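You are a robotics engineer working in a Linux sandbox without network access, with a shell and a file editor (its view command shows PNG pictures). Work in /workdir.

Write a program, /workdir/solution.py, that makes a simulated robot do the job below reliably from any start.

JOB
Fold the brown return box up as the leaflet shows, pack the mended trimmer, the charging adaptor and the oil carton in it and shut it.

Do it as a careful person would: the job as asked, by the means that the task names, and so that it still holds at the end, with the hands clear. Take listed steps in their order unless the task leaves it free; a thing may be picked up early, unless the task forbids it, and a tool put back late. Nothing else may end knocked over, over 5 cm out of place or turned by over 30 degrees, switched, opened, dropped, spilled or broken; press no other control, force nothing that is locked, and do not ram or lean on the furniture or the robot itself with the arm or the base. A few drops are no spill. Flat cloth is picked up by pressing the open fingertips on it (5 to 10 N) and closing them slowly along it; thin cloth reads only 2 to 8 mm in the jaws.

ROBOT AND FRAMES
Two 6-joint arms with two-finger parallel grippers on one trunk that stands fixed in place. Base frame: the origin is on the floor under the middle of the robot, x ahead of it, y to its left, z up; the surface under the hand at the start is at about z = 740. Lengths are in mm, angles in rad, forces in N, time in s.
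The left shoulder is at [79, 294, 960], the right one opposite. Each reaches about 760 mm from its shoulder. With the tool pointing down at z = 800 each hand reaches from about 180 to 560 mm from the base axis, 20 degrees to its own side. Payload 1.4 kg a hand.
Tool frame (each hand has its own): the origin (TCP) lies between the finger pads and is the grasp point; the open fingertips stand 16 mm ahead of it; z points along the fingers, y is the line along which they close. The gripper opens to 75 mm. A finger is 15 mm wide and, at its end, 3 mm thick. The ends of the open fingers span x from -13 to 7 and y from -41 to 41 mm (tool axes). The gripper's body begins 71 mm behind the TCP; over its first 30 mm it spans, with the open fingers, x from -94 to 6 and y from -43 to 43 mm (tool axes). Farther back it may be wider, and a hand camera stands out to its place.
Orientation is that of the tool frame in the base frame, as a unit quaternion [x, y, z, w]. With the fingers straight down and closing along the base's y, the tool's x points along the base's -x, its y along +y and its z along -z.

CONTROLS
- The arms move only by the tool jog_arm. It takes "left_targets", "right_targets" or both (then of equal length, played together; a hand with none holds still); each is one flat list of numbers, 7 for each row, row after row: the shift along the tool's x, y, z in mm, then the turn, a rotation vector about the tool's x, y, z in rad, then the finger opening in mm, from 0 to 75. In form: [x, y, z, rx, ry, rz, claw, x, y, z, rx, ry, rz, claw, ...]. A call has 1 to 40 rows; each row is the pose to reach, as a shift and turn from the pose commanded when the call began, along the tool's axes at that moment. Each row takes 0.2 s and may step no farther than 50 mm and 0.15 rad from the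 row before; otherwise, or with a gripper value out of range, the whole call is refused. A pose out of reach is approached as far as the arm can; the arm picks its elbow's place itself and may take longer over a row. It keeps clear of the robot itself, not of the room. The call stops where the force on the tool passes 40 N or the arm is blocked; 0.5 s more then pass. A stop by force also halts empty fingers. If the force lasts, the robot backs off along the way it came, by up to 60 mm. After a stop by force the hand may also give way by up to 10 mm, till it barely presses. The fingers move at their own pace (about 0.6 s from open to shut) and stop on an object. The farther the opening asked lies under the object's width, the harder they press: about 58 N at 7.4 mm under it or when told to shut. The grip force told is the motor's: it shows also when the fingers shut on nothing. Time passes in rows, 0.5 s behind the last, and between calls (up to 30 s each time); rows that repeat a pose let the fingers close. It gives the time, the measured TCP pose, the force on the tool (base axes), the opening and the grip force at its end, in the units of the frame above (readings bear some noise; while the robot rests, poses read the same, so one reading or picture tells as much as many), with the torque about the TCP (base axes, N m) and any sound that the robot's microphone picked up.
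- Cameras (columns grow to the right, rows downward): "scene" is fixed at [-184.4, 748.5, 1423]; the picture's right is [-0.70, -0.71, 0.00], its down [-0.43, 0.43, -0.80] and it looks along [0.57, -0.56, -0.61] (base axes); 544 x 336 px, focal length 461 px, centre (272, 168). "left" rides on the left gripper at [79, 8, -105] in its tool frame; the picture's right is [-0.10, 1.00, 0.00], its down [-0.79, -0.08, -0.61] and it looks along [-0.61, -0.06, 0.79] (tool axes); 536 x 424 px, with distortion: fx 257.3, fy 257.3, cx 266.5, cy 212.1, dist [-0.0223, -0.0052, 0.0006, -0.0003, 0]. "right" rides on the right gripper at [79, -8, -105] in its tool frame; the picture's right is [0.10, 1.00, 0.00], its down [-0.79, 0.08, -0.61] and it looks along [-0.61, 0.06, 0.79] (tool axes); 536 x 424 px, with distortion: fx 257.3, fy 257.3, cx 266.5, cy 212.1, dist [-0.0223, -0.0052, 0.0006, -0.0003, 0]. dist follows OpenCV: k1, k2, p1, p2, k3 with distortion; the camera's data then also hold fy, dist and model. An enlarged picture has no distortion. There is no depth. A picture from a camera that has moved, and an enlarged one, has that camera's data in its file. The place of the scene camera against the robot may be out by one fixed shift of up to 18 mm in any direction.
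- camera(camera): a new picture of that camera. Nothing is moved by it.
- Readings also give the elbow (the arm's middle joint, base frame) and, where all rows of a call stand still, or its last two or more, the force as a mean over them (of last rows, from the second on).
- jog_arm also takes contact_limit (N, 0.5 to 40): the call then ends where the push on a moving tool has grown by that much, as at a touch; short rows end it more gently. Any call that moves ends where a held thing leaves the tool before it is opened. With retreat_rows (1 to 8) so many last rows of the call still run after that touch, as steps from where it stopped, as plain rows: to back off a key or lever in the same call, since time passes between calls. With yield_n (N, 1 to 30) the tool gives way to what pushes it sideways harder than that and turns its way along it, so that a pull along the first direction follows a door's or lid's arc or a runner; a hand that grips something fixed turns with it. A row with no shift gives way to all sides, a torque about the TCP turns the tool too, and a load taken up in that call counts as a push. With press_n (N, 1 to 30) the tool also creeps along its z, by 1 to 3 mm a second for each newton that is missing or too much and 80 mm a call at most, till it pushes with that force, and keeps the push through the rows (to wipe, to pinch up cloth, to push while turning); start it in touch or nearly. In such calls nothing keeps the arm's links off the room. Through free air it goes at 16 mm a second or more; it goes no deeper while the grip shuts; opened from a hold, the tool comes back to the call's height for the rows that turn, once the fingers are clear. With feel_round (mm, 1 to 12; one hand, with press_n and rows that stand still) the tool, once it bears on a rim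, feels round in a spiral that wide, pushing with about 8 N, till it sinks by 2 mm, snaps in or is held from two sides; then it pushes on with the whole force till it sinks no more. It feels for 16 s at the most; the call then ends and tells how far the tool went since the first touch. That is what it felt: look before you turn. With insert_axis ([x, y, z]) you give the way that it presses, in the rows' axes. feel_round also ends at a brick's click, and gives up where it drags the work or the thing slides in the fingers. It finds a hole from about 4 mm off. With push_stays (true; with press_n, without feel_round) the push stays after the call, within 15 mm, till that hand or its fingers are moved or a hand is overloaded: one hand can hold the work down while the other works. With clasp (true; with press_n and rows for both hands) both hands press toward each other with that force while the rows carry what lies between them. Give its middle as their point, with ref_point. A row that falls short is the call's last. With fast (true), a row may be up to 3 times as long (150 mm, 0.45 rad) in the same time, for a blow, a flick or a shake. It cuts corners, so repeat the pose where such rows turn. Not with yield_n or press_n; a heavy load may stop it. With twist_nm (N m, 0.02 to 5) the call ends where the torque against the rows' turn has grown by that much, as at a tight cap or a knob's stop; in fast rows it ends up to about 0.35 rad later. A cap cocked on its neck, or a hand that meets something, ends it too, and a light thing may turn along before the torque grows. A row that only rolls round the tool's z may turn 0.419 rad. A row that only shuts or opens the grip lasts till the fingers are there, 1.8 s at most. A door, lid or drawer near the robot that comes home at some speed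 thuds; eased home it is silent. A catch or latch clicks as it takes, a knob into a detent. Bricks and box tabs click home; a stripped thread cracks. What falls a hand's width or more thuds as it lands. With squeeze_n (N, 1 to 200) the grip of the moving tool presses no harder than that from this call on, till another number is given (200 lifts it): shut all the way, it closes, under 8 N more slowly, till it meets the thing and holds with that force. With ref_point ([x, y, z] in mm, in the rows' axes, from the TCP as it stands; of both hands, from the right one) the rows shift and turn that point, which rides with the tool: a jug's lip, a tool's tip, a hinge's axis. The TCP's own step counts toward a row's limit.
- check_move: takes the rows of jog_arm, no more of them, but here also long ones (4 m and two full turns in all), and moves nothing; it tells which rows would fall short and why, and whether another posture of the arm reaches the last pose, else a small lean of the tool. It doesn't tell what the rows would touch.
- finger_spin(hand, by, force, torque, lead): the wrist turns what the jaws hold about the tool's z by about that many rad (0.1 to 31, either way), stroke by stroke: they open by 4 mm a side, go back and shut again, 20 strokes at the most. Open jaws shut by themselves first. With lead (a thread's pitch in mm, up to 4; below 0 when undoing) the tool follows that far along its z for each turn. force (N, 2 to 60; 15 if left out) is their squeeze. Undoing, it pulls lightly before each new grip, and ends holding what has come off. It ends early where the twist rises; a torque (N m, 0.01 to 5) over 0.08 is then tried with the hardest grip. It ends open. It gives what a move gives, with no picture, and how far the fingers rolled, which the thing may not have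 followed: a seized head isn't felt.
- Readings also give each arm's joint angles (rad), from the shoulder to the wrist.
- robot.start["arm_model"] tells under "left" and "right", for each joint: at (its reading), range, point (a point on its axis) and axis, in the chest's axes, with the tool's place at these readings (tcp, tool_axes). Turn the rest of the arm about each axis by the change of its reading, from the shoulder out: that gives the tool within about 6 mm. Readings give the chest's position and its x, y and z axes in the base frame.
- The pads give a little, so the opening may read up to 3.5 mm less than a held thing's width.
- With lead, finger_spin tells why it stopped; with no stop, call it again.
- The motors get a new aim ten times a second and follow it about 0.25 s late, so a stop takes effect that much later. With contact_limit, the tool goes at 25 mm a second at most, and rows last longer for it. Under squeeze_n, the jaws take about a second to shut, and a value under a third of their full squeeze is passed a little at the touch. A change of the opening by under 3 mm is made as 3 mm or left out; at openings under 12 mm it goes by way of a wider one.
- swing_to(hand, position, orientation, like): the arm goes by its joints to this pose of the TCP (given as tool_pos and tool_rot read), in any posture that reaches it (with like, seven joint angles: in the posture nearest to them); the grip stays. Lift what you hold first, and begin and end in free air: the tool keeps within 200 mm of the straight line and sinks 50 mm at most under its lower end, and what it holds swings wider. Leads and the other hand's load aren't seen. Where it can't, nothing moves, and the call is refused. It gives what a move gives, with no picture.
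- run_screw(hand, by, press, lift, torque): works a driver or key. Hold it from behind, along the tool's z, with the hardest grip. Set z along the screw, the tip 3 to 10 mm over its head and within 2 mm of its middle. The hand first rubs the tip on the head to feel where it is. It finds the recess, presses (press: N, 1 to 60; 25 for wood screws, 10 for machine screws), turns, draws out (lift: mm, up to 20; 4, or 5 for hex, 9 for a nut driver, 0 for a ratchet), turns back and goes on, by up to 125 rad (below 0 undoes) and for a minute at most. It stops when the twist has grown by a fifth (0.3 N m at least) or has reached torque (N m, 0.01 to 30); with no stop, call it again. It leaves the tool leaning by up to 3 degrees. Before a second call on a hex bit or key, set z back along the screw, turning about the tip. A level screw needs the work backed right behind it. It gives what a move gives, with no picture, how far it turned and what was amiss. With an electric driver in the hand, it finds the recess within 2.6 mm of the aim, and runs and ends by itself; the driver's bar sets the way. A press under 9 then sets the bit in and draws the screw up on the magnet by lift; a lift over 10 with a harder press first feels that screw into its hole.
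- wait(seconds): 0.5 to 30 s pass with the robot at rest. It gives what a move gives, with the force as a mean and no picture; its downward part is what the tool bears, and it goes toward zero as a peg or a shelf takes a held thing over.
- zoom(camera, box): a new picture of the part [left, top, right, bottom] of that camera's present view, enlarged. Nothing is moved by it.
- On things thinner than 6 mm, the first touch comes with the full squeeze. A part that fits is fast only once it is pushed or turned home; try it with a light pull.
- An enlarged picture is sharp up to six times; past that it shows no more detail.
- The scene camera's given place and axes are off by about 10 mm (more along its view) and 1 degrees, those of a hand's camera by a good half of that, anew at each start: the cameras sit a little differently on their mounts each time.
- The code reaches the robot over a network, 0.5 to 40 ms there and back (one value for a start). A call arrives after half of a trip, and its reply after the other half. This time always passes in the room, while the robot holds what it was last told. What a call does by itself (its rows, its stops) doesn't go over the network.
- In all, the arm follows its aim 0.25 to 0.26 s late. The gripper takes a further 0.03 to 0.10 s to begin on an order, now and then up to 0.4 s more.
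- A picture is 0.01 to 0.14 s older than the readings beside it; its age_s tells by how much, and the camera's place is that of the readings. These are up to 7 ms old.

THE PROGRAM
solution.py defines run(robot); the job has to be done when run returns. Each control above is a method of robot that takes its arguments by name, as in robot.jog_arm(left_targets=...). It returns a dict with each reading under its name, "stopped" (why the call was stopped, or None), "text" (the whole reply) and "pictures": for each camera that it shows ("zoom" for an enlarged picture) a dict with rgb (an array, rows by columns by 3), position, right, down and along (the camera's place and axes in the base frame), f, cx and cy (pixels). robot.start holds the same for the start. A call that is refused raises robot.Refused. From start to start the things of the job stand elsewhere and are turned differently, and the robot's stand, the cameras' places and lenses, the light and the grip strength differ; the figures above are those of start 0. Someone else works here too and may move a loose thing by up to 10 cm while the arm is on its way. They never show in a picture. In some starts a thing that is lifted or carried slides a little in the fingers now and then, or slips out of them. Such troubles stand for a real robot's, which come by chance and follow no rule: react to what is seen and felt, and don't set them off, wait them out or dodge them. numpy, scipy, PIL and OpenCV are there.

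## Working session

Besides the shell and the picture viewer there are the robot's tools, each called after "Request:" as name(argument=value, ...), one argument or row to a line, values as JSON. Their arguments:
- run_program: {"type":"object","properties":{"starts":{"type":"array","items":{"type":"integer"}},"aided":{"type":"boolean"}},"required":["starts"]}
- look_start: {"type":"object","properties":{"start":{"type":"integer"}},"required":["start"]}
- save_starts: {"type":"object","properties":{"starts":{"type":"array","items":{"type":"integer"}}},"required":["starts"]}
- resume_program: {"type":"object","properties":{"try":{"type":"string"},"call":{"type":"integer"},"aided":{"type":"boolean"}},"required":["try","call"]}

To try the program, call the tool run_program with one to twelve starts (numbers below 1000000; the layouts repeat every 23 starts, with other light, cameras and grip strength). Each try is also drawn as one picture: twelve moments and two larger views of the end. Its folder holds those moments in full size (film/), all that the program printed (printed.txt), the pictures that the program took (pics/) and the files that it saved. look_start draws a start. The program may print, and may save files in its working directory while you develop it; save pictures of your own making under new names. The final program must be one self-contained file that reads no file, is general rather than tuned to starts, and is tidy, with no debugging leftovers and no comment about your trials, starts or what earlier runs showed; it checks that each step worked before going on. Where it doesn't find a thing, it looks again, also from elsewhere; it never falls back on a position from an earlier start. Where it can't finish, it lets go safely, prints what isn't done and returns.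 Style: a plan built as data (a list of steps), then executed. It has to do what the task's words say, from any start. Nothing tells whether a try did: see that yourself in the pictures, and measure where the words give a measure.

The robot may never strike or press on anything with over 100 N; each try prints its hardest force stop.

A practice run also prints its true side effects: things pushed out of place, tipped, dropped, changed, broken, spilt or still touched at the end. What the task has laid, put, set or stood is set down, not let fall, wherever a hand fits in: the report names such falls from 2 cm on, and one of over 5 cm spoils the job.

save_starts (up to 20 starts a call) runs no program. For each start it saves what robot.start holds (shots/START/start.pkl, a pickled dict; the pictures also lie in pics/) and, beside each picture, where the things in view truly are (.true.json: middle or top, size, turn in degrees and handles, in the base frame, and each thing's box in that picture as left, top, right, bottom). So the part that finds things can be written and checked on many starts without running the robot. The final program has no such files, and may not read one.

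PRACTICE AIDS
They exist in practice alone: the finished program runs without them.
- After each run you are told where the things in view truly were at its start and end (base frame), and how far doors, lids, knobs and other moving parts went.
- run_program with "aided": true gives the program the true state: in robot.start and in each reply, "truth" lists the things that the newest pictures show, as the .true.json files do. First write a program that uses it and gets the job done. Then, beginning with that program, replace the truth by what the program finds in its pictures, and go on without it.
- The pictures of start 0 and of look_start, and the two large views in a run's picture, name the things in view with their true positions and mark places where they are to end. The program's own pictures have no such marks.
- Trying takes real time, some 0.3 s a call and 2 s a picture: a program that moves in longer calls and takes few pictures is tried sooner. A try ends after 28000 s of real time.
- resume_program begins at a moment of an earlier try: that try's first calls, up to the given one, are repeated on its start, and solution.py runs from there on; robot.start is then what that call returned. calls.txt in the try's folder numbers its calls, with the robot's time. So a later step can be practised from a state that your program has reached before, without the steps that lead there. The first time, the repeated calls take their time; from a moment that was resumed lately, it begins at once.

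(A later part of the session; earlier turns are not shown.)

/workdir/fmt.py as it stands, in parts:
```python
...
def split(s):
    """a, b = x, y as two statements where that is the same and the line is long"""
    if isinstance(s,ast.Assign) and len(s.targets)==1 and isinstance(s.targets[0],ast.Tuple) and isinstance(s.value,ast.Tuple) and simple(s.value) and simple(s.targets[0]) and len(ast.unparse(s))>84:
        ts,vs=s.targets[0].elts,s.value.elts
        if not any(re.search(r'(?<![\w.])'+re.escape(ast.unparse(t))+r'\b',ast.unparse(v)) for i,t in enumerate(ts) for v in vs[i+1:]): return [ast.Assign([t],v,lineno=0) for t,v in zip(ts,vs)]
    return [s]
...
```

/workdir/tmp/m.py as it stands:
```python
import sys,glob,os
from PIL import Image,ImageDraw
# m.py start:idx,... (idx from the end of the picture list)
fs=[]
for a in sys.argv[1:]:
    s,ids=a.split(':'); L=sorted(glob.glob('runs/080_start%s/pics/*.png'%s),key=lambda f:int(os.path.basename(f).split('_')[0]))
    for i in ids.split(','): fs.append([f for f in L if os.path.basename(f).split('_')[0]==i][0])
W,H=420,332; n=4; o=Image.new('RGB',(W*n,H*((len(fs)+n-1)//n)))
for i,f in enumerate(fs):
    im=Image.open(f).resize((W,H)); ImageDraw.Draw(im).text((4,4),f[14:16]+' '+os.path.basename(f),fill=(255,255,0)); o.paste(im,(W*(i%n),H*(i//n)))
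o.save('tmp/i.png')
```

Request:
run_program(
  starts=[65,50,23,45,29,32,36,41],
)

```text
start 65: the program ran to its end; ended at 1471 s after 843 calls; force stops 0; side effects: none; picture: runs/081_start65/film.png
truly, at the start (base frame, mm): brown return box middle [337.0, 33.0, 741.0], turned 18.0 degrees; mended trimmer middle [551.0, -184.0, 752.0], turned -124.0 degrees; brown return box inside top [336.0, 34.0, 743.0], turned 18.0 degrees; charging adaptor middle [330.0, -272.0, 752.0], turned 63.0 degrees; oil carton middle [431.0, -226.0, 752.0], turned 139.0 degrees; brown return box left side middle [216.0, -8.0, 741.0], turned to 0.0 degrees (shut 90.0, open 0.0); brown return box left front ear middle [252.0, -114.0, 741.0], turned to -0.0 degrees (shut 90.0, open 0.0); brown return box left back ear middle [181.0, 98.0, 741.0], turned to 0.0 degrees (shut 90.0, open 0.0); brown return box front wall middle [372.0, -74.0, 741.0], turned to -0.0 degrees (shut 90.0, open 0.0); brown return box back wall middle [301.0, 139.0, 741.0], turned to -0.0 degrees (shut 90.0, open 0.0); brown return box inner wall middle [390.0, -128.0, 741.0], turned to -0.0 degrees (shut 90.0, open 0.0); brown return box wall top middle [381.0, -101.0, 741.0], turned to -0.0 degrees (shut 90.0, open 0.0); brown return box right side middle [457.0, 73.0, 741.0], turned to 0.0 degrees (shut 90.0, open 0.0); brown return box right front ear middle [493.0, -34.0, 741.0], turned to -0.0 degrees (shut 90.0, open 0.0); brown return box right back ear middle [422.0, 179.0, 741.0], turned to 0.0 degrees (shut 90.0, open 0.0); brown return box left lid wing middle [155.0, 207.0, 741.0], turned to 0.0 degrees (shut 90.0, open 0.0)
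truly, at the end (base frame, mm): brown return box middle [407.0, 102.0, 741.0], turned 3.0 degrees; mended trimmer middle [406.0, 124.0, 755.0], turned -88.0 degrees; brown return box inside top [407.0, 104.0, 743.0], turned 3.0 degrees; charging adaptor middle [348.0, 116.0, 755.0], turned 94.0 degrees; oil carton middle [462.0, 115.0, 755.0], turned -86.0 degrees; brown return box left back ear middle [329.0, 181.0, 767.0], turned to 89.5 degrees (shut 90.0, open 0.0); brown return box back wall middle [402.0, 189.0, 767.0], turned to 87.8 degrees (shut 90.0, open 0.0); brown return box right back ear middle [475.0, 189.0, 767.0], turned to 89.5 degrees (shut 90.0, open 0.0); brown return box left lid wing middle [310.0, 101.0, 769.0], turned to 90.4 degrees (shut 90.0, open 0.0); brown return box left side middle [305.0, 97.0, 767.0], turned to 89.6 degrees (shut 90.0, open 0.0); brown return box lid middle [407.0, 109.0, 789.0], turned to 94.5 degrees (shut 90.0, open 0.0); brown return box left front ear middle [339.0, 15.0, 767.0], turned to 89.6 degrees (shut 90.0, open 0.0); brown return box wall top middle [411.0, 19.0, 793.0], turned to 77.2 degrees (shut 90.0, open 0.0); brown return box front wall middle [411.0, 15.0, 767.0], turned to 89.6 degrees (shut 90.0, open 0.0); brown return box inner wall middle [411.0, 22.0, 769.0], turned to 101.8 degrees (shut 90.0, open 0.0); brown return box lid flap middle [411.0, 27.0, 765.0], turned to 85.4 degrees (shut 90.0, open 0.0)
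truly, parts that move: brown return box left side turns from 90 (shut) to 0 (open) degrees: 0 at the start, 0 to 129.2 on the way, 89.6 at the end; brown return box left front ear turns from 90 (shut) to 0 (open) degrees: -0 at the start, -0 to 149.3 on the way, 89.6 at the end; brown return box left back ear turns from 90 (shut) to 0 (open) degrees: 0 at the start, 0 to 147.6 on the way, 89.5 at the end; brown return box front wall turns from 90 (shut) to 0 (open) degrees: -0 at the start, -0.2 to 92.5 on the way, 89.6 at the end; brown return box back wall turns from 90 (shut) to 0 (open) degrees: -0 at the start, -1.2 to 90.5 on the way, 87.8 at the end; brown return box inner wall turns from 90 (shut) to 0 (open) degrees: -0 at the start, -0.3 to 151.8 on the way, 101.8 at the end; brown return box wall top turns from 90 (shut) to 0 (open) degrees: -0 at the start, -0.4 to 80.4 on the way, 77.2 at the end; brown return box right side turns from 90 (shut) to 0 (open) degrees: 0 at the start, 0 to 135.3 on the way, 89.6 at the end
The box is packed and shut.

start 50: the program ran to its end; ended at 1455 s after 839 calls; force stops 0; side effects: none; picture: runs/081_start50/film.png
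truly, at the start (base frame, mm): brown return box middle [388.0, 132.0, 741.0], turned 8.0 degrees; mended trimmer middle [464.0, -161.0, 752.0], turned -176.0 degrees; brown return box inside top [388.0, 134.0, 743.0], turned 8.0 degrees; charging adaptor middle [319.0, -219.0, 752.0], turned 29.0 degrees; oil carton middle [435.0, -299.0, 752.0], turned 94.0 degrees; brown return box left side middle [262.0, 113.0, 741.0], turned to 0.0 degrees (shut 90.0, open 0.0); brown return box left front ear middle [279.0, 2.0, 741.0], turned to -0.0 degrees (shut 90.0, open 0.0); brown return box front wall middle [405.0, 21.0, 741.0], turned to -0.0 degrees (shut 90.0, open 0.0); brown return box wall top middle [409.0, -8.0, 741.0], turned to -0.0 degrees (shut 90.0, open 0.0); brown return box left back ear middle [246.0, 224.0, 741.0], turned to 0.0 degrees (shut 90.0, open 0.0); brown return box back wall middle [372.0, 243.0, 741.0], turned to -0.0 degrees (shut 90.0, open 0.0); brown return box inner wall middle [413.0, -36.0, 741.0], turned to -0.0 degrees (shut 90.0, open 0.0); brown return box right side middle [514.0, 151.0, 741.0], turned to 0.0 degrees (shut 90.0, open 0.0); brown return box right front ear middle [530.0, 39.0, 741.0], turned to -0.0 degrees (shut 90.0, open 0.0); brown return box right back ear middle [497.0, 261.0, 741.0], turned to 0.0 degrees (shut 90.0, open 0.0); brown return box left lid wing middle [240.0, 335.0, 741.0], turned to 0.0 degrees (shut 90.0, open 0.0)
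truly, at the end (base frame, mm): brown return box middle [409.0, 106.0, 741.0], turned 3.0 degrees; mended trimmer middle [409.0, 113.0, 755.0], turned -86.0 degrees; brown return box inside top [409.0, 108.0, 743.0], turned 3.0 degrees; charging adaptor middle [349.0, 111.0, 755.0], turned 93.0 degrees; oil carton middle [465.0, 118.0, 755.0], turned 93.0 degrees; brown return box left back ear middle [332.0, 186.0, 767.0], turned to 89.5 degrees (shut 90.0, open 0.0); brown return box back wall middle [405.0, 194.0, 767.0], turned to 87.7 degrees (shut 90.0, open 0.0); brown return box right back ear middle [478.0, 193.0, 767.0], turned to 89.5 degrees (shut 90.0, open 0.0); brown return box left lid wing middle [312.0, 106.0, 769.0], turned to 90.8 degrees (shut 90.0, open 0.0); brown return box left side middle [308.0, 101.0, 767.0], turned to 89.7 degrees (shut 90.0, open 0.0); brown return box lid middle [409.0, 113.0, 789.0], turned to 94.6 degrees (shut 90.0, open 0.0); brown return box left front ear middle [341.0, 19.0, 767.0], turned to 89.6 degrees (shut 90.0, open 0.0); brown return box wall top middle [414.0, 23.0, 793.0], turned to 76.6 degrees (shut 90.0, open 0.0); brown return box front wall middle [414.0, 20.0, 767.0], turned to 89.6 degrees (shut 90.0, open 0.0); brown return box inner wall middle [413.0, 27.0, 769.0], turned to 102.4 degrees (shut 90.0, open 0.0); brown return box lid flap middle [413.0, 31.0, 765.0], turned to 85.2 degrees (shut 90.0, open 0.0)
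truly, parts that move: brown return box left side turns from 90 (shut) to 0 (open) degrees: 0 at the start, 0 to 134.6 on the way, 89.7 at the end; brown return box left front ear turns from 90 (shut) to 0 (open) degrees: -0 at the start, -0.7 to 148 on the way, 89.6 at the end; brown return box front wall turns from 90 (shut) to 0 (open) degrees: -0 at the start, -0.2 to 90.6 on the way, 89.6 at the end; brown return box wall top turns from 90 (shut) to 0 (open) degrees: -0 at the start, -1.2 to 79.6 on the way, 76.6 at the end; brown return box left back ear turns from 90 (shut) to 0 (open) degrees: 0 at the start, -0.7 to 146.1 on the way, 89.5 at the end; brown return box back wall turns from 90 (shut) to 0 (open) degrees: -0 at the start, -1.2 to 90.5 on the way, 87.7 at the end; brown return box inner wall turns from 90 (shut) to 0 (open) degrees: -0 at the start, -0 to 149.6 on the way, 102.4 at the end; brown return box right side turns from 90 (shut) to 0 (open) degrees: 0 at the start, 0 to 136.5 on the way, 89.7 at the end
Trouble while trying to fold the front wall up and over the ears: the right hand is held up.
The box is packed and shut.

start 23: the program ran to its end; ended at 2407 s after 1574 calls; force stops 1, the hardest at 40 N; side effects: none; picture: runs/081_start23/film.png
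truly, at the start (base frame, mm): brown return box middle [436.0, 260.0, 741.0], turned -12.0 degrees; mended trimmer middle [333.0, -117.0, 752.0], turned 14.0 degrees; brown return box inside top [436.0, 261.0, 743.0], turned -12.0 degrees; charging adaptor middle [552.0, 30.0, 752.0], turned 70.0 degrees; oil carton middle [469.0, -142.0, 752.0], turned 152.0 degrees; brown return box left front ear middle [288.0, 177.0, 741.0], turned to -0.0 degrees (shut 90.0, open 0.0); brown return box wall top middle [406.0, 122.0, 741.0], turned to 0.0 degrees (shut 90.0, open 0.0); brown return box front wall middle [412.0, 150.0, 741.0], turned to -0.0 degrees (shut 90.0, open 0.0); brown return box inner wall middle [399.0, 94.0, 741.0], turned to 0.0 degrees (shut 90.0, open 0.0); brown return box left side middle [312.0, 287.0, 741.0], turned to 0.0 degrees (shut 90.0, open 0.0); brown return box left back ear middle [336.0, 396.0, 741.0], turned to 0.0 degrees (shut 90.0, open 0.0); brown return box right front ear middle [536.0, 122.0, 742.0], turned to -0.0 degrees (shut 90.0, open 0.0); brown return box back wall middle [460.0, 369.0, 741.0], turned to 0.0 degrees (shut 90.0, open 0.0); brown return box right side middle [560.0, 232.0, 741.0], turned to -0.0 degrees (shut 90.0, open 0.0); brown return box right back ear middle [584.0, 341.0, 741.0], turned to 0.0 degrees (shut 90.0, open 0.0); brown return box left lid wing middle [370.0, 502.0, 741.0], turned to 0.0 degrees (shut 90.0, open 0.0)
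truly, at the end (base frame, mm): brown return box middle [517.0, 74.0, 741.0], turned 6.0 degrees; mended trimmer middle [513.0, 93.0, 755.0], turned -84.0 degrees; brown return box inside top [517.0, 76.0, 743.0], turned 6.0 degrees; charging adaptor middle [451.0, 82.0, 755.0], turned 105.0 degrees; oil carton middle [571.0, 88.0, 755.0], turned 91.0 degrees; brown return box left lid wing middle [411.0, 138.0, 857.0], turned to 85.9 degrees (shut 90.0, open 0.0); brown return box lid middle [507.0, 168.0, 860.0], turned to 55.0 degrees (shut 90.0, open 0.0); brown return box left back ear middle [435.0, 151.0, 768.0], turned to 86.8 degrees (shut 90.0, open 0.0); brown return box back wall middle [506.0, 176.0, 762.0], turned to 52.0 degrees (shut 90.0, open 0.0); brown return box lid flap middle [512.0, 123.0, 934.0], turned to 81.4 degrees (shut 90.0, open 0.0); brown return box wall top middle [525.0, -9.0, 793.0], turned to 74.5 degrees (shut 90.0, open 0.0); brown return box left side middle [415.0, 64.0, 767.0], turned to 88.5 degrees (shut 90.0, open 0.0); brown return box front wall middle [525.0, -12.0, 767.0], turned to 89.7 degrees (shut 90.0, open 0.0); brown return box right lid wing middle [604.0, 157.0, 857.0], turned to 94.7 degrees (shut 90.0, open 0.0); brown return box right back ear middle [580.0, 165.0, 766.0], turned to 88.2 degrees (shut 90.0, open 0.0)
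truly, parts that move: brown return box left front ear turns from 90 (shut) to 0 (open) degrees: -0 at the start, -2 to 145.3 on the way, 89.6 at the end; brown return box wall top turns from 90 (shut) to 0 (open) degrees: 0 at the start, -0.9 to 80 on the way, 74.5 at the end; brown return box front wall turns from 90 (shut) to 0 (open) degrees: -0 at the start, -0.2 to 90.6 on the way, 89.7 at the end; brown return box inner wall turns from 90 (shut) to 0 (open) degrees: 0 at the start, -0.2 to 142.3 on the way, 104.4 at the end; brown return box left side turns from 90 (shut) to 0 (open) degrees: 0 at the start, 0 to 135.4 on the way, 88.5 at the end; brown return box left back ear turns from 90 (shut) to 0 (open) degrees: 0 at the start, -2 to 149.9 on the way, 86.8 at the end; brown return box right front ear turns from 90 (shut) to 0 (open) degrees: -0 at the start, -5 to 148.3 on the way, 89.6 at the end; brown return box back wall turns from 90 (shut) to 0 (open) degrees: 0 at the start, -1.3 to 90.5 on the way, 52 at the end
Trouble while trying to crease the inner wall: the inner wall does not stay up.
Trouble while trying to crease the inner wall: the inner wall does not stay up.
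Trouble while trying to shut the lid: the lid does not stay shut.
Trouble while trying to shut the lid: the lid does not stay shut.
Trouble while trying to shut the lid: the lid does not stay shut.
Trouble while trying to shut the lid: the lid does not stay shut.
Not done: shut the lid.

start 45: the program ran to its end; ended at 1622 s after 924 calls; force stops 0; side effects: none; picture: runs/081_start45/film.png
truly, at the start (base frame, mm): brown return box middle [433.0, 194.0, 741.0], turned 13.0 degrees; mended trimmer middle [556.0, -121.0, 752.0], turned 114.0 degrees; brown return box inside top [433.0, 195.0, 743.0], turned 13.0 degrees; charging adaptor middle [337.0, -195.0, 752.0], turned -156.0 degrees; oil carton middle [426.0, -115.0, 752.0], turned 110.0 degrees; brown return box left side middle [309.0, 165.0, 741.0], turned to 0.0 degrees (shut 90.0, open 0.0); brown return box left front ear middle [335.0, 56.0, 741.0], turned to -0.0 degrees (shut 90.0, open 0.0); brown return box left back ear middle [285.0, 274.0, 741.0], turned to 0.0 degrees (shut 90.0, open 0.0); brown return box front wall middle [459.0, 84.0, 741.0], turned to -0.0 degrees (shut 90.0, open 0.0); brown return box back wall middle [408.0, 303.0, 741.0], turned to -0.0 degrees (shut 90.0, open 0.0); brown return box wall top middle [465.0, 56.0, 741.0], turned to -0.0 degrees (shut 90.0, open 0.0); brown return box inner wall middle [471.0, 28.0, 741.0], turned to -0.0 degrees (shut 90.0, open 0.0); brown return box left lid wing middle [270.0, 384.0, 741.0], turned to 0.0 degrees (shut 90.0, open 0.0); brown return box lid middle [384.0, 407.0, 741.0], turned to 0.0 degrees (shut 90.0, open 0.0); brown return box right side middle [557.0, 222.0, 741.0], turned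 to 0.0 degrees (shut 90.0, open 0.0); brown return box right front ear middle [582.0, 113.0, 741.0], turned to -0.0 degrees (shut 90.0, open 0.0)
truly, at the end (base frame, mm): brown return box middle [397.0, 114.0, 741.0], turned 5.0 degrees; mended trimmer middle [396.0, 122.0, 755.0], turned 96.0 degrees; brown return box inside top [397.0, 116.0, 743.0], turned 5.0 degrees; charging adaptor middle [338.0, 106.0, 755.0], turned -85.0 degrees; oil carton middle [453.0, 124.0, 755.0], turned 95.0 degrees; brown return box left back ear middle [317.0, 191.0, 767.0], turned to 89.5 degrees (shut 90.0, open 0.0); brown return box back wall middle [389.0, 201.0, 767.0], turned to 87.7 degrees (shut 90.0, open 0.0); brown return box right back ear middle [463.0, 203.0, 767.0], turned to 89.5 degrees (shut 90.0, open 0.0); brown return box lid middle [396.0, 121.0, 789.0], turned to 94.6 degrees (shut 90.0, open 0.0); brown return box left lid wing middle [303.0, 110.0, 769.0], turned to 98.3 degrees (shut 90.0, open 0.0); brown return box left side middle [296.0, 105.0, 767.0], turned to 89.7 degrees (shut 90.0, open 0.0); brown return box left front ear middle [332.0, 24.0, 767.0], turned to 89.6 degrees (shut 90.0, open 0.0); brown return box wall top middle [404.0, 31.0, 793.0], turned to 75.9 degrees (shut 90.0, open 0.0); brown return box front wall middle [405.0, 27.0, 767.0], turned to 89.6 degrees (shut 90.0, open 0.0); brown return box inner wall middle [404.0, 34.0, 769.0], turned to 103.1 degrees (shut 90.0, open 0.0); brown return box right lid wing middle [493.0, 127.0, 769.0], turned to 91.6 degrees (shut 90.0, open 0.0)
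truly, parts that move: brown return box left side turns from 90 (shut) to 0 (open) degrees: 0 at the start, 0 to 134.7 on the way, 89.7 at the end; brown return box left front ear turns from 90 (shut) to 0 (open) degrees: -0 at the start, -0.9 to 147.8 on the way, 89.6 at the end; brown return box left back ear turns from 90 (shut) to 0 (open) degrees: 0 at the start, -0.8 to 143.8 on the way, 89.5 at the end; brown return box front wall turns from 90 (shut) to 0 (open) degrees: -0 at the start, -0.3 to 90.8 on the way, 89.6 at the end; brown return box back wall turns from 90 (shut) to 0 (open) degrees: -0 at the start, -1.5 to 90.5 on the way, 87.7 at the end; brown return box wall top turns from 90 (shut) to 0 (open) degrees: -0 at the start, -0.8 to 79.8 on the way, 75.9 at the end; brown return box inner wall turns from 90 (shut) to 0 (open) degrees: -0 at the start, -0 to 154.9 on the way, 103.1 at the end; brown return box left lid wing turns from 90 (shut) to 0 (open) degrees: 0 at the start, 0 to 167.1 on the way, 98.3 at the end
The box is packed and shut.

start 29: the program ran to its end; ended at 1746 s after 1040 calls; force stops 0; side effects: none; picture: runs/081_start29/film.png
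truly, at the start (base frame, mm): brown return box middle [452.0, 115.0, 741.0], turned 10.0 degrees; mended trimmer middle [516.0, -214.0, 752.0], turned 28.0 degrees; brown return box inside top [452.0, 116.0, 743.0], turned 10.0 degrees; charging adaptor middle [506.0, -339.0, 752.0], turned -7.0 degrees; oil carton middle [315.0, -275.0, 752.0], turned -99.0 degrees; brown return box left side middle [327.0, 93.0, 741.0], turned to 0.0 degrees (shut 90.0, open 0.0); brown return box left front ear middle [347.0, -18.0, 741.0], turned to -0.0 degrees (shut 90.0, open 0.0); brown return box left back ear middle [308.0, 203.0, 741.0], turned to 0.0 degrees (shut 90.0, open 0.0); brown return box front wall middle [472.0, 4.0, 741.0], turned to -0.0 degrees (shut 90.0, open 0.0); brown return box wall top middle [477.0, -25.0, 741.0], turned to -0.0 degrees (shut 90.0, open 0.0); brown return box inner wall middle [482.0, -52.0, 741.0], turned to -0.0 degrees (shut 90.0, open 0.0); brown return box back wall middle [433.0, 225.0, 741.0], turned to -0.0 degrees (shut 90.0, open 0.0); brown return box left lid wing middle [299.0, 314.0, 741.0], turned to 0.0 degrees (shut 90.0, open 0.0); brown return box right front ear middle [597.0, 26.0, 741.0], turned to -0.0 degrees (shut 90.0, open 0.0); brown return box right side middle [578.0, 136.0, 741.0], turned to 0.0 degrees (shut 90.0, open 0.0); brown return box lid middle [415.0, 331.0, 741.0], turned to 0.0 degrees (shut 90.0, open 0.0)
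truly, at the end (base frame, mm): brown return box middle [417.0, 105.0, 741.0], turned 3.0 degrees; mended trimmer middle [416.0, 107.0, 755.0], turned 93.0 degrees; brown return box inside top [417.0, 107.0, 743.0], turned 3.0 degrees; charging adaptor middle [358.0, 118.0, 755.0], turned 94.0 degrees; oil carton middle [472.0, 110.0, 755.0], turned -87.0 degrees; brown return box left back ear middle [339.0, 184.0, 767.0], turned to 89.5 degrees (shut 90.0, open 0.0); brown return box back wall middle [412.0, 192.0, 767.0], turned to 87.7 degrees (shut 90.0, open 0.0); brown return box right back ear middle [485.0, 192.0, 767.0], turned to 89.5 degrees (shut 90.0, open 0.0); brown return box left lid wing middle [319.0, 104.0, 769.0], turned to 88.0 degrees (shut 90.0, open 0.0); brown return box lid middle [416.0, 112.0, 789.0], turned to 94.7 degrees (shut 90.0, open 0.0); brown return box left side middle [315.0, 99.0, 767.0], turned to 89.7 degrees (shut 90.0, open 0.0); brown return box left front ear middle [349.0, 18.0, 767.0], turned to 89.6 degrees (shut 90.0, open 0.0); brown return box wall top middle [421.0, 22.0, 793.0], turned to 76.2 degrees (shut 90.0, open 0.0); brown return box front wall middle [421.0, 18.0, 767.0], turned to 89.6 degrees (shut 90.0, open 0.0); brown return box inner wall middle [421.0, 25.0, 769.0], turned to 102.8 degrees (shut 90.0, open 0.0); brown return box lid flap middle [421.0, 30.0, 765.0], turned to 85.1 degrees (shut 90.0, open 0.0)
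truly, parts that move: brown return box left side turns from 90 (shut) to 0 (open) degrees: 0 at the start, 0 to 131.8 on the way, 89.7 at the end; brown return box left front ear turns from 90 (shut) to 0 (open) degrees: -0 at the start, -0.1 to 148.1 on the way, 89.6 at the end; brown return box left back ear turns from 90 (shut) to 0 (open) degrees: 0 at the start, 0 to 150 on the way, 89.5 at the end; brown return box front wall turns from 90 (shut) to 0 (open) degrees: -0 at the start, -0.4 to 90.8 on the way, 89.6 at the end; brown return box wall top turns from 90 (shut) to 0 (open) degrees: -0 at the start, -0.9 to 79.6 on the way, 76.2 at the end; brown return box inner wall turns from 90 (shut) to 0 (open) degrees: -0 at the start, -0.3 to 148.6 on the way, 102.8 at the end; brown return box back wall turns from 90 (shut) to 0 (open) degrees: -0 at the start, -1 to 90.5 on the way, 87.7 at the end; brown return box left lid wing turns from 90 (shut) to 0 (open) degrees: 0 at the start, 0 to 149.4 on the way, 88 at the end
The box is packed and shut.

start 32: the program ran to its end; ended at 1345 s after 715 calls; force stops 0; side effects: none; picture: runs/081_start32/film.png
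truly, at the start (base frame, mm): brown return box middle [387.0, 118.0, 741.0], turned -7.0 degrees; mended trimmer middle [516.0, -151.0, 752.0], turned -147.0 degrees; brown return box inside top [387.0, 120.0, 743.0], turned -7.0 degrees; charging adaptor middle [517.0, -331.0, 752.0], turned -91.0 degrees; oil carton middle [275.0, -158.0, 752.0], turned -47.0 degrees; brown return box left front ear middle [248.0, 22.0, 741.0], turned to -0.0 degrees (shut 90.0, open 0.0); brown return box left side middle [261.0, 133.0, 741.0], turned to 0.0 degrees (shut 90.0, open 0.0); brown return box front wall middle [374.0, 7.0, 741.0], turned to -0.0 degrees (shut 90.0, open 0.0); brown return box wall top middle [371.0, -22.0, 741.0], turned to -0.0 degrees (shut 90.0, open 0.0); brown return box inner wall middle [367.0, -50.0, 741.0], turned to -0.0 degrees (shut 90.0, open 0.0); brown return box left back ear middle [274.0, 244.0, 741.0], turned to 0.0 degrees (shut 90.0, open 0.0); brown return box back wall middle [400.0, 230.0, 741.0], turned to -0.0 degrees (shut 90.0, open 0.0); brown return box right front ear middle [500.0, -8.0, 741.0], turned to -0.0 degrees (shut 90.0, open 0.0); brown return box right side middle [513.0, 104.0, 741.0], turned to 0.0 degrees (shut 90.0, open 0.0); brown return box left lid wing middle [297.0, 353.0, 741.0], turned to 0.0 degrees (shut 90.0, open 0.0); brown return box lid middle [413.0, 336.0, 741.0], turned to 0.0 degrees (shut 90.0, open 0.0)
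truly, at the end (base frame, mm): brown return box middle [435.0, 158.0, 741.0], turned 10.0 degrees; mended trimmer middle [516.0, -151.0, 752.0], turned -147.0 degrees; brown return box inside top [435.0, 160.0, 743.0], turned 10.0 degrees; charging adaptor middle [517.0, -331.0, 752.0], turned -91.0 degrees; oil carton middle [275.0, -158.0, 752.0], turned -47.0 degrees; brown return box left lid wing middle [283.0, 358.0, 742.0], turned to 0.2 degrees (shut 90.0, open 0.0); brown return box lid middle [398.0, 375.0, 742.0], turned to -0.1 degrees (shut 90.0, open 0.0); brown return box lid flap middle [381.0, 476.0, 742.0], turned to 0.8 degrees (shut 90.0, open 0.0); brown return box left back ear middle [343.0, 227.0, 772.0], turned to 90.1 degrees (shut 90.0, open 0.0); brown return box back wall middle [416.0, 269.0, 742.0], turned to 0.1 degrees (shut 90.0, open 0.0); brown return box right lid wing middle [513.0, 398.0, 742.0], turned to 0.8 degrees (shut 90.0, open 0.0); brown return box right back ear middle [498.0, 253.0, 772.0], turned to 90.3 degrees (shut 90.0, open 0.0); brown return box left side middle [330.0, 140.0, 767.0], turned to 77.9 degrees (shut 90.0, open 0.0); brown return box right side middle [540.0, 176.0, 767.0], turned to 80.1 degrees (shut 90.0, open 0.0); brown return box inner wall middle [464.0, -8.0, 746.0], turned to 10.6 degrees (shut 90.0, open 0.0); brown return box left front ear middle [373.0, 60.0, 773.0], turned to 84.3 degrees (shut 90.0, open 0.0)
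truly, parts that move: brown return box left front ear turns from 90 (shut) to 0 (open) degrees: -0 at the start, -0.4 to 147.3 on the way, 84.3 at the end; brown return box left side turns from 90 (shut) to 0 (open) degrees: 0 at the start, 0 to 134.4 on the way, 77.9 at the end; brown return box front wall turns from 90 (shut) to 0 (open) degrees: -0 at the start, -0.2 to 2.1 on the way, 0.1 at the end; brown return box wall top turns from 90 (shut) to 0 (open) degrees: -0 at the start, -1.2 to 7.8 on the way, -0.8 at the end; brown return box inner wall turns from 90 (shut) to 0 (open) degrees: -0 at the start, -0.7 to 29.3 on the way, 10.6 at the end; brown return box left back ear turns from 90 (shut) to 0 (open) degrees: 0 at the start, -0.4 to 156.7 on the way, 90.1 at the end; brown return box back wall turns from 90 (shut) to 0 (open) degrees: -0 at the start, -2.5 to 1.6 on the way, 0.1 at the end; brown return box right front ear turns from 90 (shut) to 0 (open) degrees: -0 at the start, -1.3 to 151.9 on the way, 87.9 at the end
Trouble while trying to fold both sides up: the box has moved.
Trouble while trying to fold both sides up: the left hand is held up.
Trouble while trying to turn the far back ear in: the far back ear does not stay in.
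Trouble while trying to crease the inner wall: the left hand is held up.
Trouble while trying to crease the inner wall: the inner wall does not stay up.
Trouble while trying to crease the inner wall: the left hand is held up.
Trouble while trying to crease the inner wall: the box is not to be seen.
Not done: crease the inner wall; crease the front wall; fold the front wall up and over the ears; fold the far wing up; fold the near wing up; fold the flap up; pack the oil carton; pack the trimmer; pack the adaptor; check the wings; raise the lid; shut the lid.

start 36: the program ran to its end; ended at 1697 s after 961 calls; force stops 0; side effects: none; picture: runs/081_start36/film.png
truly, at the start (base frame, mm): brown return box middle [415.0, 76.0, 741.0], turned -4.0 degrees; mended trimmer middle [373.0, -177.0, 752.0], turned -173.0 degrees; brown return box inside top [415.0, 77.0, 743.0], turned -4.0 degrees; charging adaptor middle [474.0, -297.0, 752.0], turned 2.0 degrees; oil carton middle [589.0, -210.0, 752.0], turned 174.0 degrees; brown return box left side middle [288.0, 85.0, 741.0], turned to 0.0 degrees (shut 90.0, open 0.0); brown return box left back ear middle [296.0, 196.0, 741.0], turned to 0.0 degrees (shut 90.0, open 0.0); brown return box back wall middle [423.0, 188.0, 741.0], turned to -0.0 degrees (shut 90.0, open 0.0); brown return box left front ear middle [280.0, -28.0, 741.0], turned to -0.0 degrees (shut 90.0, open 0.0); brown return box front wall middle [407.0, -36.0, 741.0], turned to -0.0 degrees (shut 90.0, open 0.0); brown return box left lid wing middle [314.0, 306.0, 741.0], turned to 0.0 degrees (shut 90.0, open 0.0); brown return box wall top middle [405.0, -65.0, 741.0], turned to -0.0 degrees (shut 90.0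, open 0.0); brown return box lid middle [430.0, 294.0, 741.0], turned to 0.0 degrees (shut 90.0, open 0.0); brown return box inner wall middle [403.0, -93.0, 741.0], turned to -0.0 degrees (shut 90.0, open 0.0); brown return box right side middle [542.0, 67.0, 741.0], turned to 0.0 degrees (shut 90.0, open 0.0); brown return box right back ear middle [549.0, 178.0, 741.0], turned to 0.0 degrees (shut 90.0, open 0.0)
truly, at the end (base frame, mm): brown return box middle [409.0, 140.0, 741.0], turned 2.0 degrees; mended trimmer middle [409.0, 151.0, 755.0], turned -88.0 degrees; brown return box inside top [409.0, 141.0, 743.0], turned 2.0 degrees; charging adaptor middle [350.0, 149.0, 755.0], turned 91.0 degrees; oil carton middle [467.0, 141.0, 755.0], turned -89.0 degrees; brown return box left back ear middle [333.0, 221.0, 767.0], turned to 89.5 degrees (shut 90.0, open 0.0); brown return box back wall middle [406.0, 227.0, 767.0], turned to 87.7 degrees (shut 90.0, open 0.0); brown return box right back ear middle [480.0, 225.0, 767.0], turned to 89.5 degrees (shut 90.0, open 0.0); brown return box left lid wing middle [312.0, 141.0, 769.0], turned to 89.8 degrees (shut 90.0, open 0.0); brown return box left side middle [307.0, 137.0, 767.0], turned to 89.7 degrees (shut 90.0, open 0.0); brown return box lid middle [409.0, 147.0, 789.0], turned to 94.6 degrees (shut 90.0, open 0.0); brown return box left front ear middle [339.0, 54.0, 767.0], turned to 89.6 degrees (shut 90.0, open 0.0); brown return box right lid wing middle [505.0, 147.0, 769.0], turned to 92.5 degrees (shut 90.0, open 0.0); brown return box wall top middle [412.0, 56.0, 793.0], turned to 74.3 degrees (shut 90.0, open 0.0); brown return box right side middle [511.0, 143.0, 767.0], turned to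 89.7 degrees (shut 90.0, open 0.0); brown return box front wall middle [412.0, 53.0, 767.0], turned to 89.7 degrees (shut 90.0, open 0.0)
truly, parts that move: brown return box left side turns from 90 (shut) to 0 (open) degrees: 0 at the start, 0 to 134.6 on the way, 89.7 at the end; brown return box left back ear turns from 90 (shut) to 0 (open) degrees: 0 at the start, -0.7 to 147.8 on the way, 89.5 at the end; brown return box back wall turns from 90 (shut) to 0 (open) degrees: -0 at the start, -1.5 to 90.5 on the way, 87.7 at the end; brown return box left front ear turns from 90 (shut) to 0 (open) degrees: -0 at the start, -0.7 to 149 on the way, 89.6 at the end; brown return box front wall turns from 90 (shut) to 0 (open) degrees: -0 at the start, -0.2 to 90.6 on the way, 89.7 at the end; brown return box left lid wing turns from 90 (shut) to 0 (open) degrees: 0 at the start, 0 to 152.9 on the way, 89.8 at the end; brown return box wall top turns from 90 (shut) to 0 (open) degrees: -0 at the start, -0.4 to 79.7 on the way, 74.3 at the end; brown return box lid turns from 90 (shut) to 0 (open) degrees: 0 at the start, -0.5 to 94.6 on the way, 94.6 at the end
The box is packed and shut.

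start 41: the program ran to its end; ended at 806 s after 416 calls; force stops 0; side effects: none; picture: runs/081_start41/film.png
truly, at the start (base frame, mm): brown return box middle [367.0, 70.0, 741.0], turned 3.0 degrees; mended trimmer middle [425.0, -163.0, 752.0], turned 146.0 degrees; brown return box inside top [367.0, 71.0, 743.0], turned 3.0 degrees; charging adaptor middle [283.0, -177.0, 752.0], turned -9.0 degrees; oil carton middle [330.0, -319.0, 752.0], turned -160.0 degrees; brown return box left side middle [240.0, 63.0, 741.0], turned to 0.0 degrees (shut 90.0, open 0.0); brown return box left front ear middle [246.0, -50.0, 741.0], turned to 0.0 degrees (shut 90.0, open 0.0); brown return box front wall middle [373.0, -42.0, 741.0], turned to -0.0 degrees (shut 90.0, open 0.0); brown return box wall top middle [374.0, -71.0, 741.0], turned to -0.0 degrees (shut 90.0, open 0.0); brown return box left back ear middle [234.0, 174.0, 741.0], turned to 0.0 degrees (shut 90.0, open 0.0); brown return box inner wall middle [376.0, -100.0, 741.0], turned to -0.0 degrees (shut 90.0, open 0.0); brown return box back wall middle [361.0, 182.0, 741.0], turned to -0.0 degrees (shut 90.0, open 0.0); brown return box right side middle [494.0, 77.0, 741.0], turned to 0.0 degrees (shut 90.0, open 0.0); brown return box right front ear middle [500.0, -36.0, 741.0], turned to 0.0 degrees (shut 90.0, open 0.0); brown return box left lid wing middle [238.0, 286.0, 741.0], turned to 0.0 degrees (shut 90.0, open 0.0); brown return box right back ear middle [488.0, 188.0, 741.0], turned to 0.0 degrees (shut 90.0, open 0.0)
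truly, at the end (base frame, mm): brown return box middle [374.0, 148.0, 741.0], turned 21.0 degrees; mended trimmer middle [420.0, -165.0, 752.0], turned 151.0 degrees; brown return box inside top [373.0, 149.0, 743.0], turned 21.0 degrees; charging adaptor middle [283.0, -177.0, 752.0], turned -9.0 degrees; oil carton middle [330.0, -319.0, 752.0], turned -160.0 degrees; brown return box lid middle [296.0, 353.0, 742.0], turned to -0.1 degrees (shut 90.0, open 0.0); brown return box lid flap middle [260.0, 449.0, 742.0], turned to 0.4 degrees (shut 90.0, open 0.0); brown return box right lid wing middle [404.0, 397.0, 742.0], turned to 0.9 degrees (shut 90.0, open 0.0); brown return box left lid wing middle [186.0, 315.0, 742.0], turned to 0.4 degrees (shut 90.0, open 0.0); brown return box back wall middle [334.0, 253.0, 742.0], turned to 0.0 degrees (shut 90.0, open 0.0); brown return box right back ear middle [416.0, 256.0, 771.0], turned to 84.6 degrees (shut 90.0, open 0.0); brown return box left back ear middle [270.0, 201.0, 772.0], turned to 83.6 degrees (shut 90.0, open 0.0); brown return box right side middle [472.0, 185.0, 767.0], turned to 81.5 degrees (shut 90.0, open 0.0); brown return box left side middle [275.0, 110.0, 767.0], turned to 79.8 degrees (shut 90.0, open 0.0); brown return box inner wall middle [434.0, -10.0, 749.0], turned to 16.5 degrees (shut 90.0, open 0.0); brown return box left front ear middle [332.0, 40.0, 772.0], turned to 84.5 degrees (shut 90.0, open 0.0)
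truly, parts that move: brown return box left side turns from 90 (shut) to 0 (open) degrees: 0 at the start, 0 to 135.7 on the way, 79.8 at the end; brown return box left front ear turns from 90 (shut) to 0 (open) degrees: 0 at the start, -2.6 to 147.3 on the way, 84.5 at the end; brown return box front wall turns from 90 (shut) to 0 (open) degrees: -0 at the start, -0.2 to 0.6 on the way, 0.2 at the end; brown return box wall top turns from 90 (shut) to 0 (open) degrees: -0 at the start, -0.8 to 8.4 on the way, -0.8 at the end; brown return box left back ear turns from 90 (shut) to 0 (open) degrees: 0 at the start, -2.6 to 146.6 on the way, 83.6 at the end; brown return box inner wall turns from 90 (shut) to 0 (open) degrees: -0 at the start, -0.2 to 39.1 on the way, 16.5 at the end; brown return box back wall turns from 90 (shut) to 0 (open) degrees: -0 at the start, -2.9 to 0.5 on the way, 0 at the end; brown return box right side turns from 90 (shut) to 0 (open) degrees: 0 at the start, 0 to 137.8 on the way, 81.5 at the end
Trouble while trying to turn the near back ear in: the near back ear does not stay in.
Trouble while trying to crease the inner wall: the box is not to be seen.
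Trouble while trying to crease the inner wall: the box is not to be seen.
Trouble while trying to crease the inner wall: the box is not to be seen.
Trouble while trying to crease the inner wall: the box is not to be seen.
Not done: crease the inner wall; crease the front wall; fold the front wall up and over the ears; fold the far wing up; fold the near wing up; fold the flap up; pack the oil carton; pack the trimmer; pack the adaptor; check the wings; raise the lid; shut the lid.
```

```bash
cd /workdir; sed -i 's/080_start/081_start/' tmp/m.py; for s in 41 32; do echo "== $s"; tail -$([ $s = 41 ] && echo 110 || echo 300) runs/081_start$s/calls.txt | awk '{ if($4=="jog_arm") n++; else { printf "%dj %s@%d ", n, substr($4,1,1), $2; n=0 } }'; echo; ls runs/081_start$s/pics/*.png | xargs -n1 basename | sort -n | tail -$([ $s = 41 ] && echo 32 || echo 56) | sed 's/.png//; s/_right/r/; s/_left/l/' | tr '\n' ' '; echo; done
python3 - <<'E'
import glob,os
from PIL import Image,ImageDraw
def L(s): return sorted(glob.glob('runs/081_start%s/pics/*.png'%s),key=lambda f:int(os.path.basename(f).split('_')[0]))
fs=L(41)[-30:]
W,H=300,237; n=6; o=Image.new('RGB',(W*n,H*5))
for i,f in enumerate(fs):
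    im=Image.open(f).resize((W,H)); ImageDraw.Draw(im).text((4,4),os.path.basename(f),fill=(255,255,0)); o.paste(im,(W*(i%n),H*(i//n)))
o.save('tmp/i.png')
fs=L(32)[-42:]; o=Image.new('RGB',(W*n,H*7))
for i,f in enumerate(fs):
    im=Image.open(f).resize((W,H)); ImageDraw.Draw(im).text((4,4),os.path.basename(f),fill=(255,255,0)); o.paste(im,(W*(i%n),H*(i//n)))
o.save('tmp/j.png')
E
```

```text
== 41
9j w@635 0j c@635 1j c@641 10j w@655 0j c@655 1j c@663 2j c@665 10j w@688 3j c@693 1j c@701 2j c@705 1j c@707 8j c@721 1j c@730 2j c@733 1j c@736 8j c@749 1j c@757 2j c@761 1j c@763 8j c@776 1j c@785 2j c@788 1j c@791 8j c@804 
288r 298r 303r 314r 316r 328r 330l 333r 342r 346r 360r 362r 374r 377l 380l 395l 398l 401r 403r 412l 414l 417r 419r 429l 431l 434r 436r 445l 448l 451r 453r 462l 
== 32
5j c@737 3j c@752 2j c@755 9j c@775 3j c@787 2j c@791 7j c@809 3j c@826 11j w@844 0j c@844 1j c@847 11j w@862 0j c@862 1j c@865 11j w@879 0j c@879 1j c@915 12j c@926 1j c@958 2j c@961 11j c@976 12j c@999 1j c@1005 2j c@1009 23j w@1037 2j c@1041 28j w@1075 2j c@1080 3j c@1087 1j c@1100 11j w@1115 0j c@1115 2j c@1152 2j c@1156 10j c@1172 1j c@1177 1j c@1186 4j c@1198 13j c@1224 6j c@1237 2j c@1272 2j c@1276 13j c@1299 1j c@1308 1j c@1312 3j c@1327 1j c@1330 8j c@1343 
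399l 400l 410l 412l 414l 424l 425l 433l 435r 438l 447l 449l 455r 458l 469l 474l 477r 487r 491l 494r 503r 507r 521r 523r 536r 538r 551r 554l 567l 569l 572l 585l 598l 600l 603r 631r 664r 668l 670r 683r 687l 690l 701l 703l 705l 710l 725l 732l 735l 738l 753l 755l 757l 761r 763r 772l 
```

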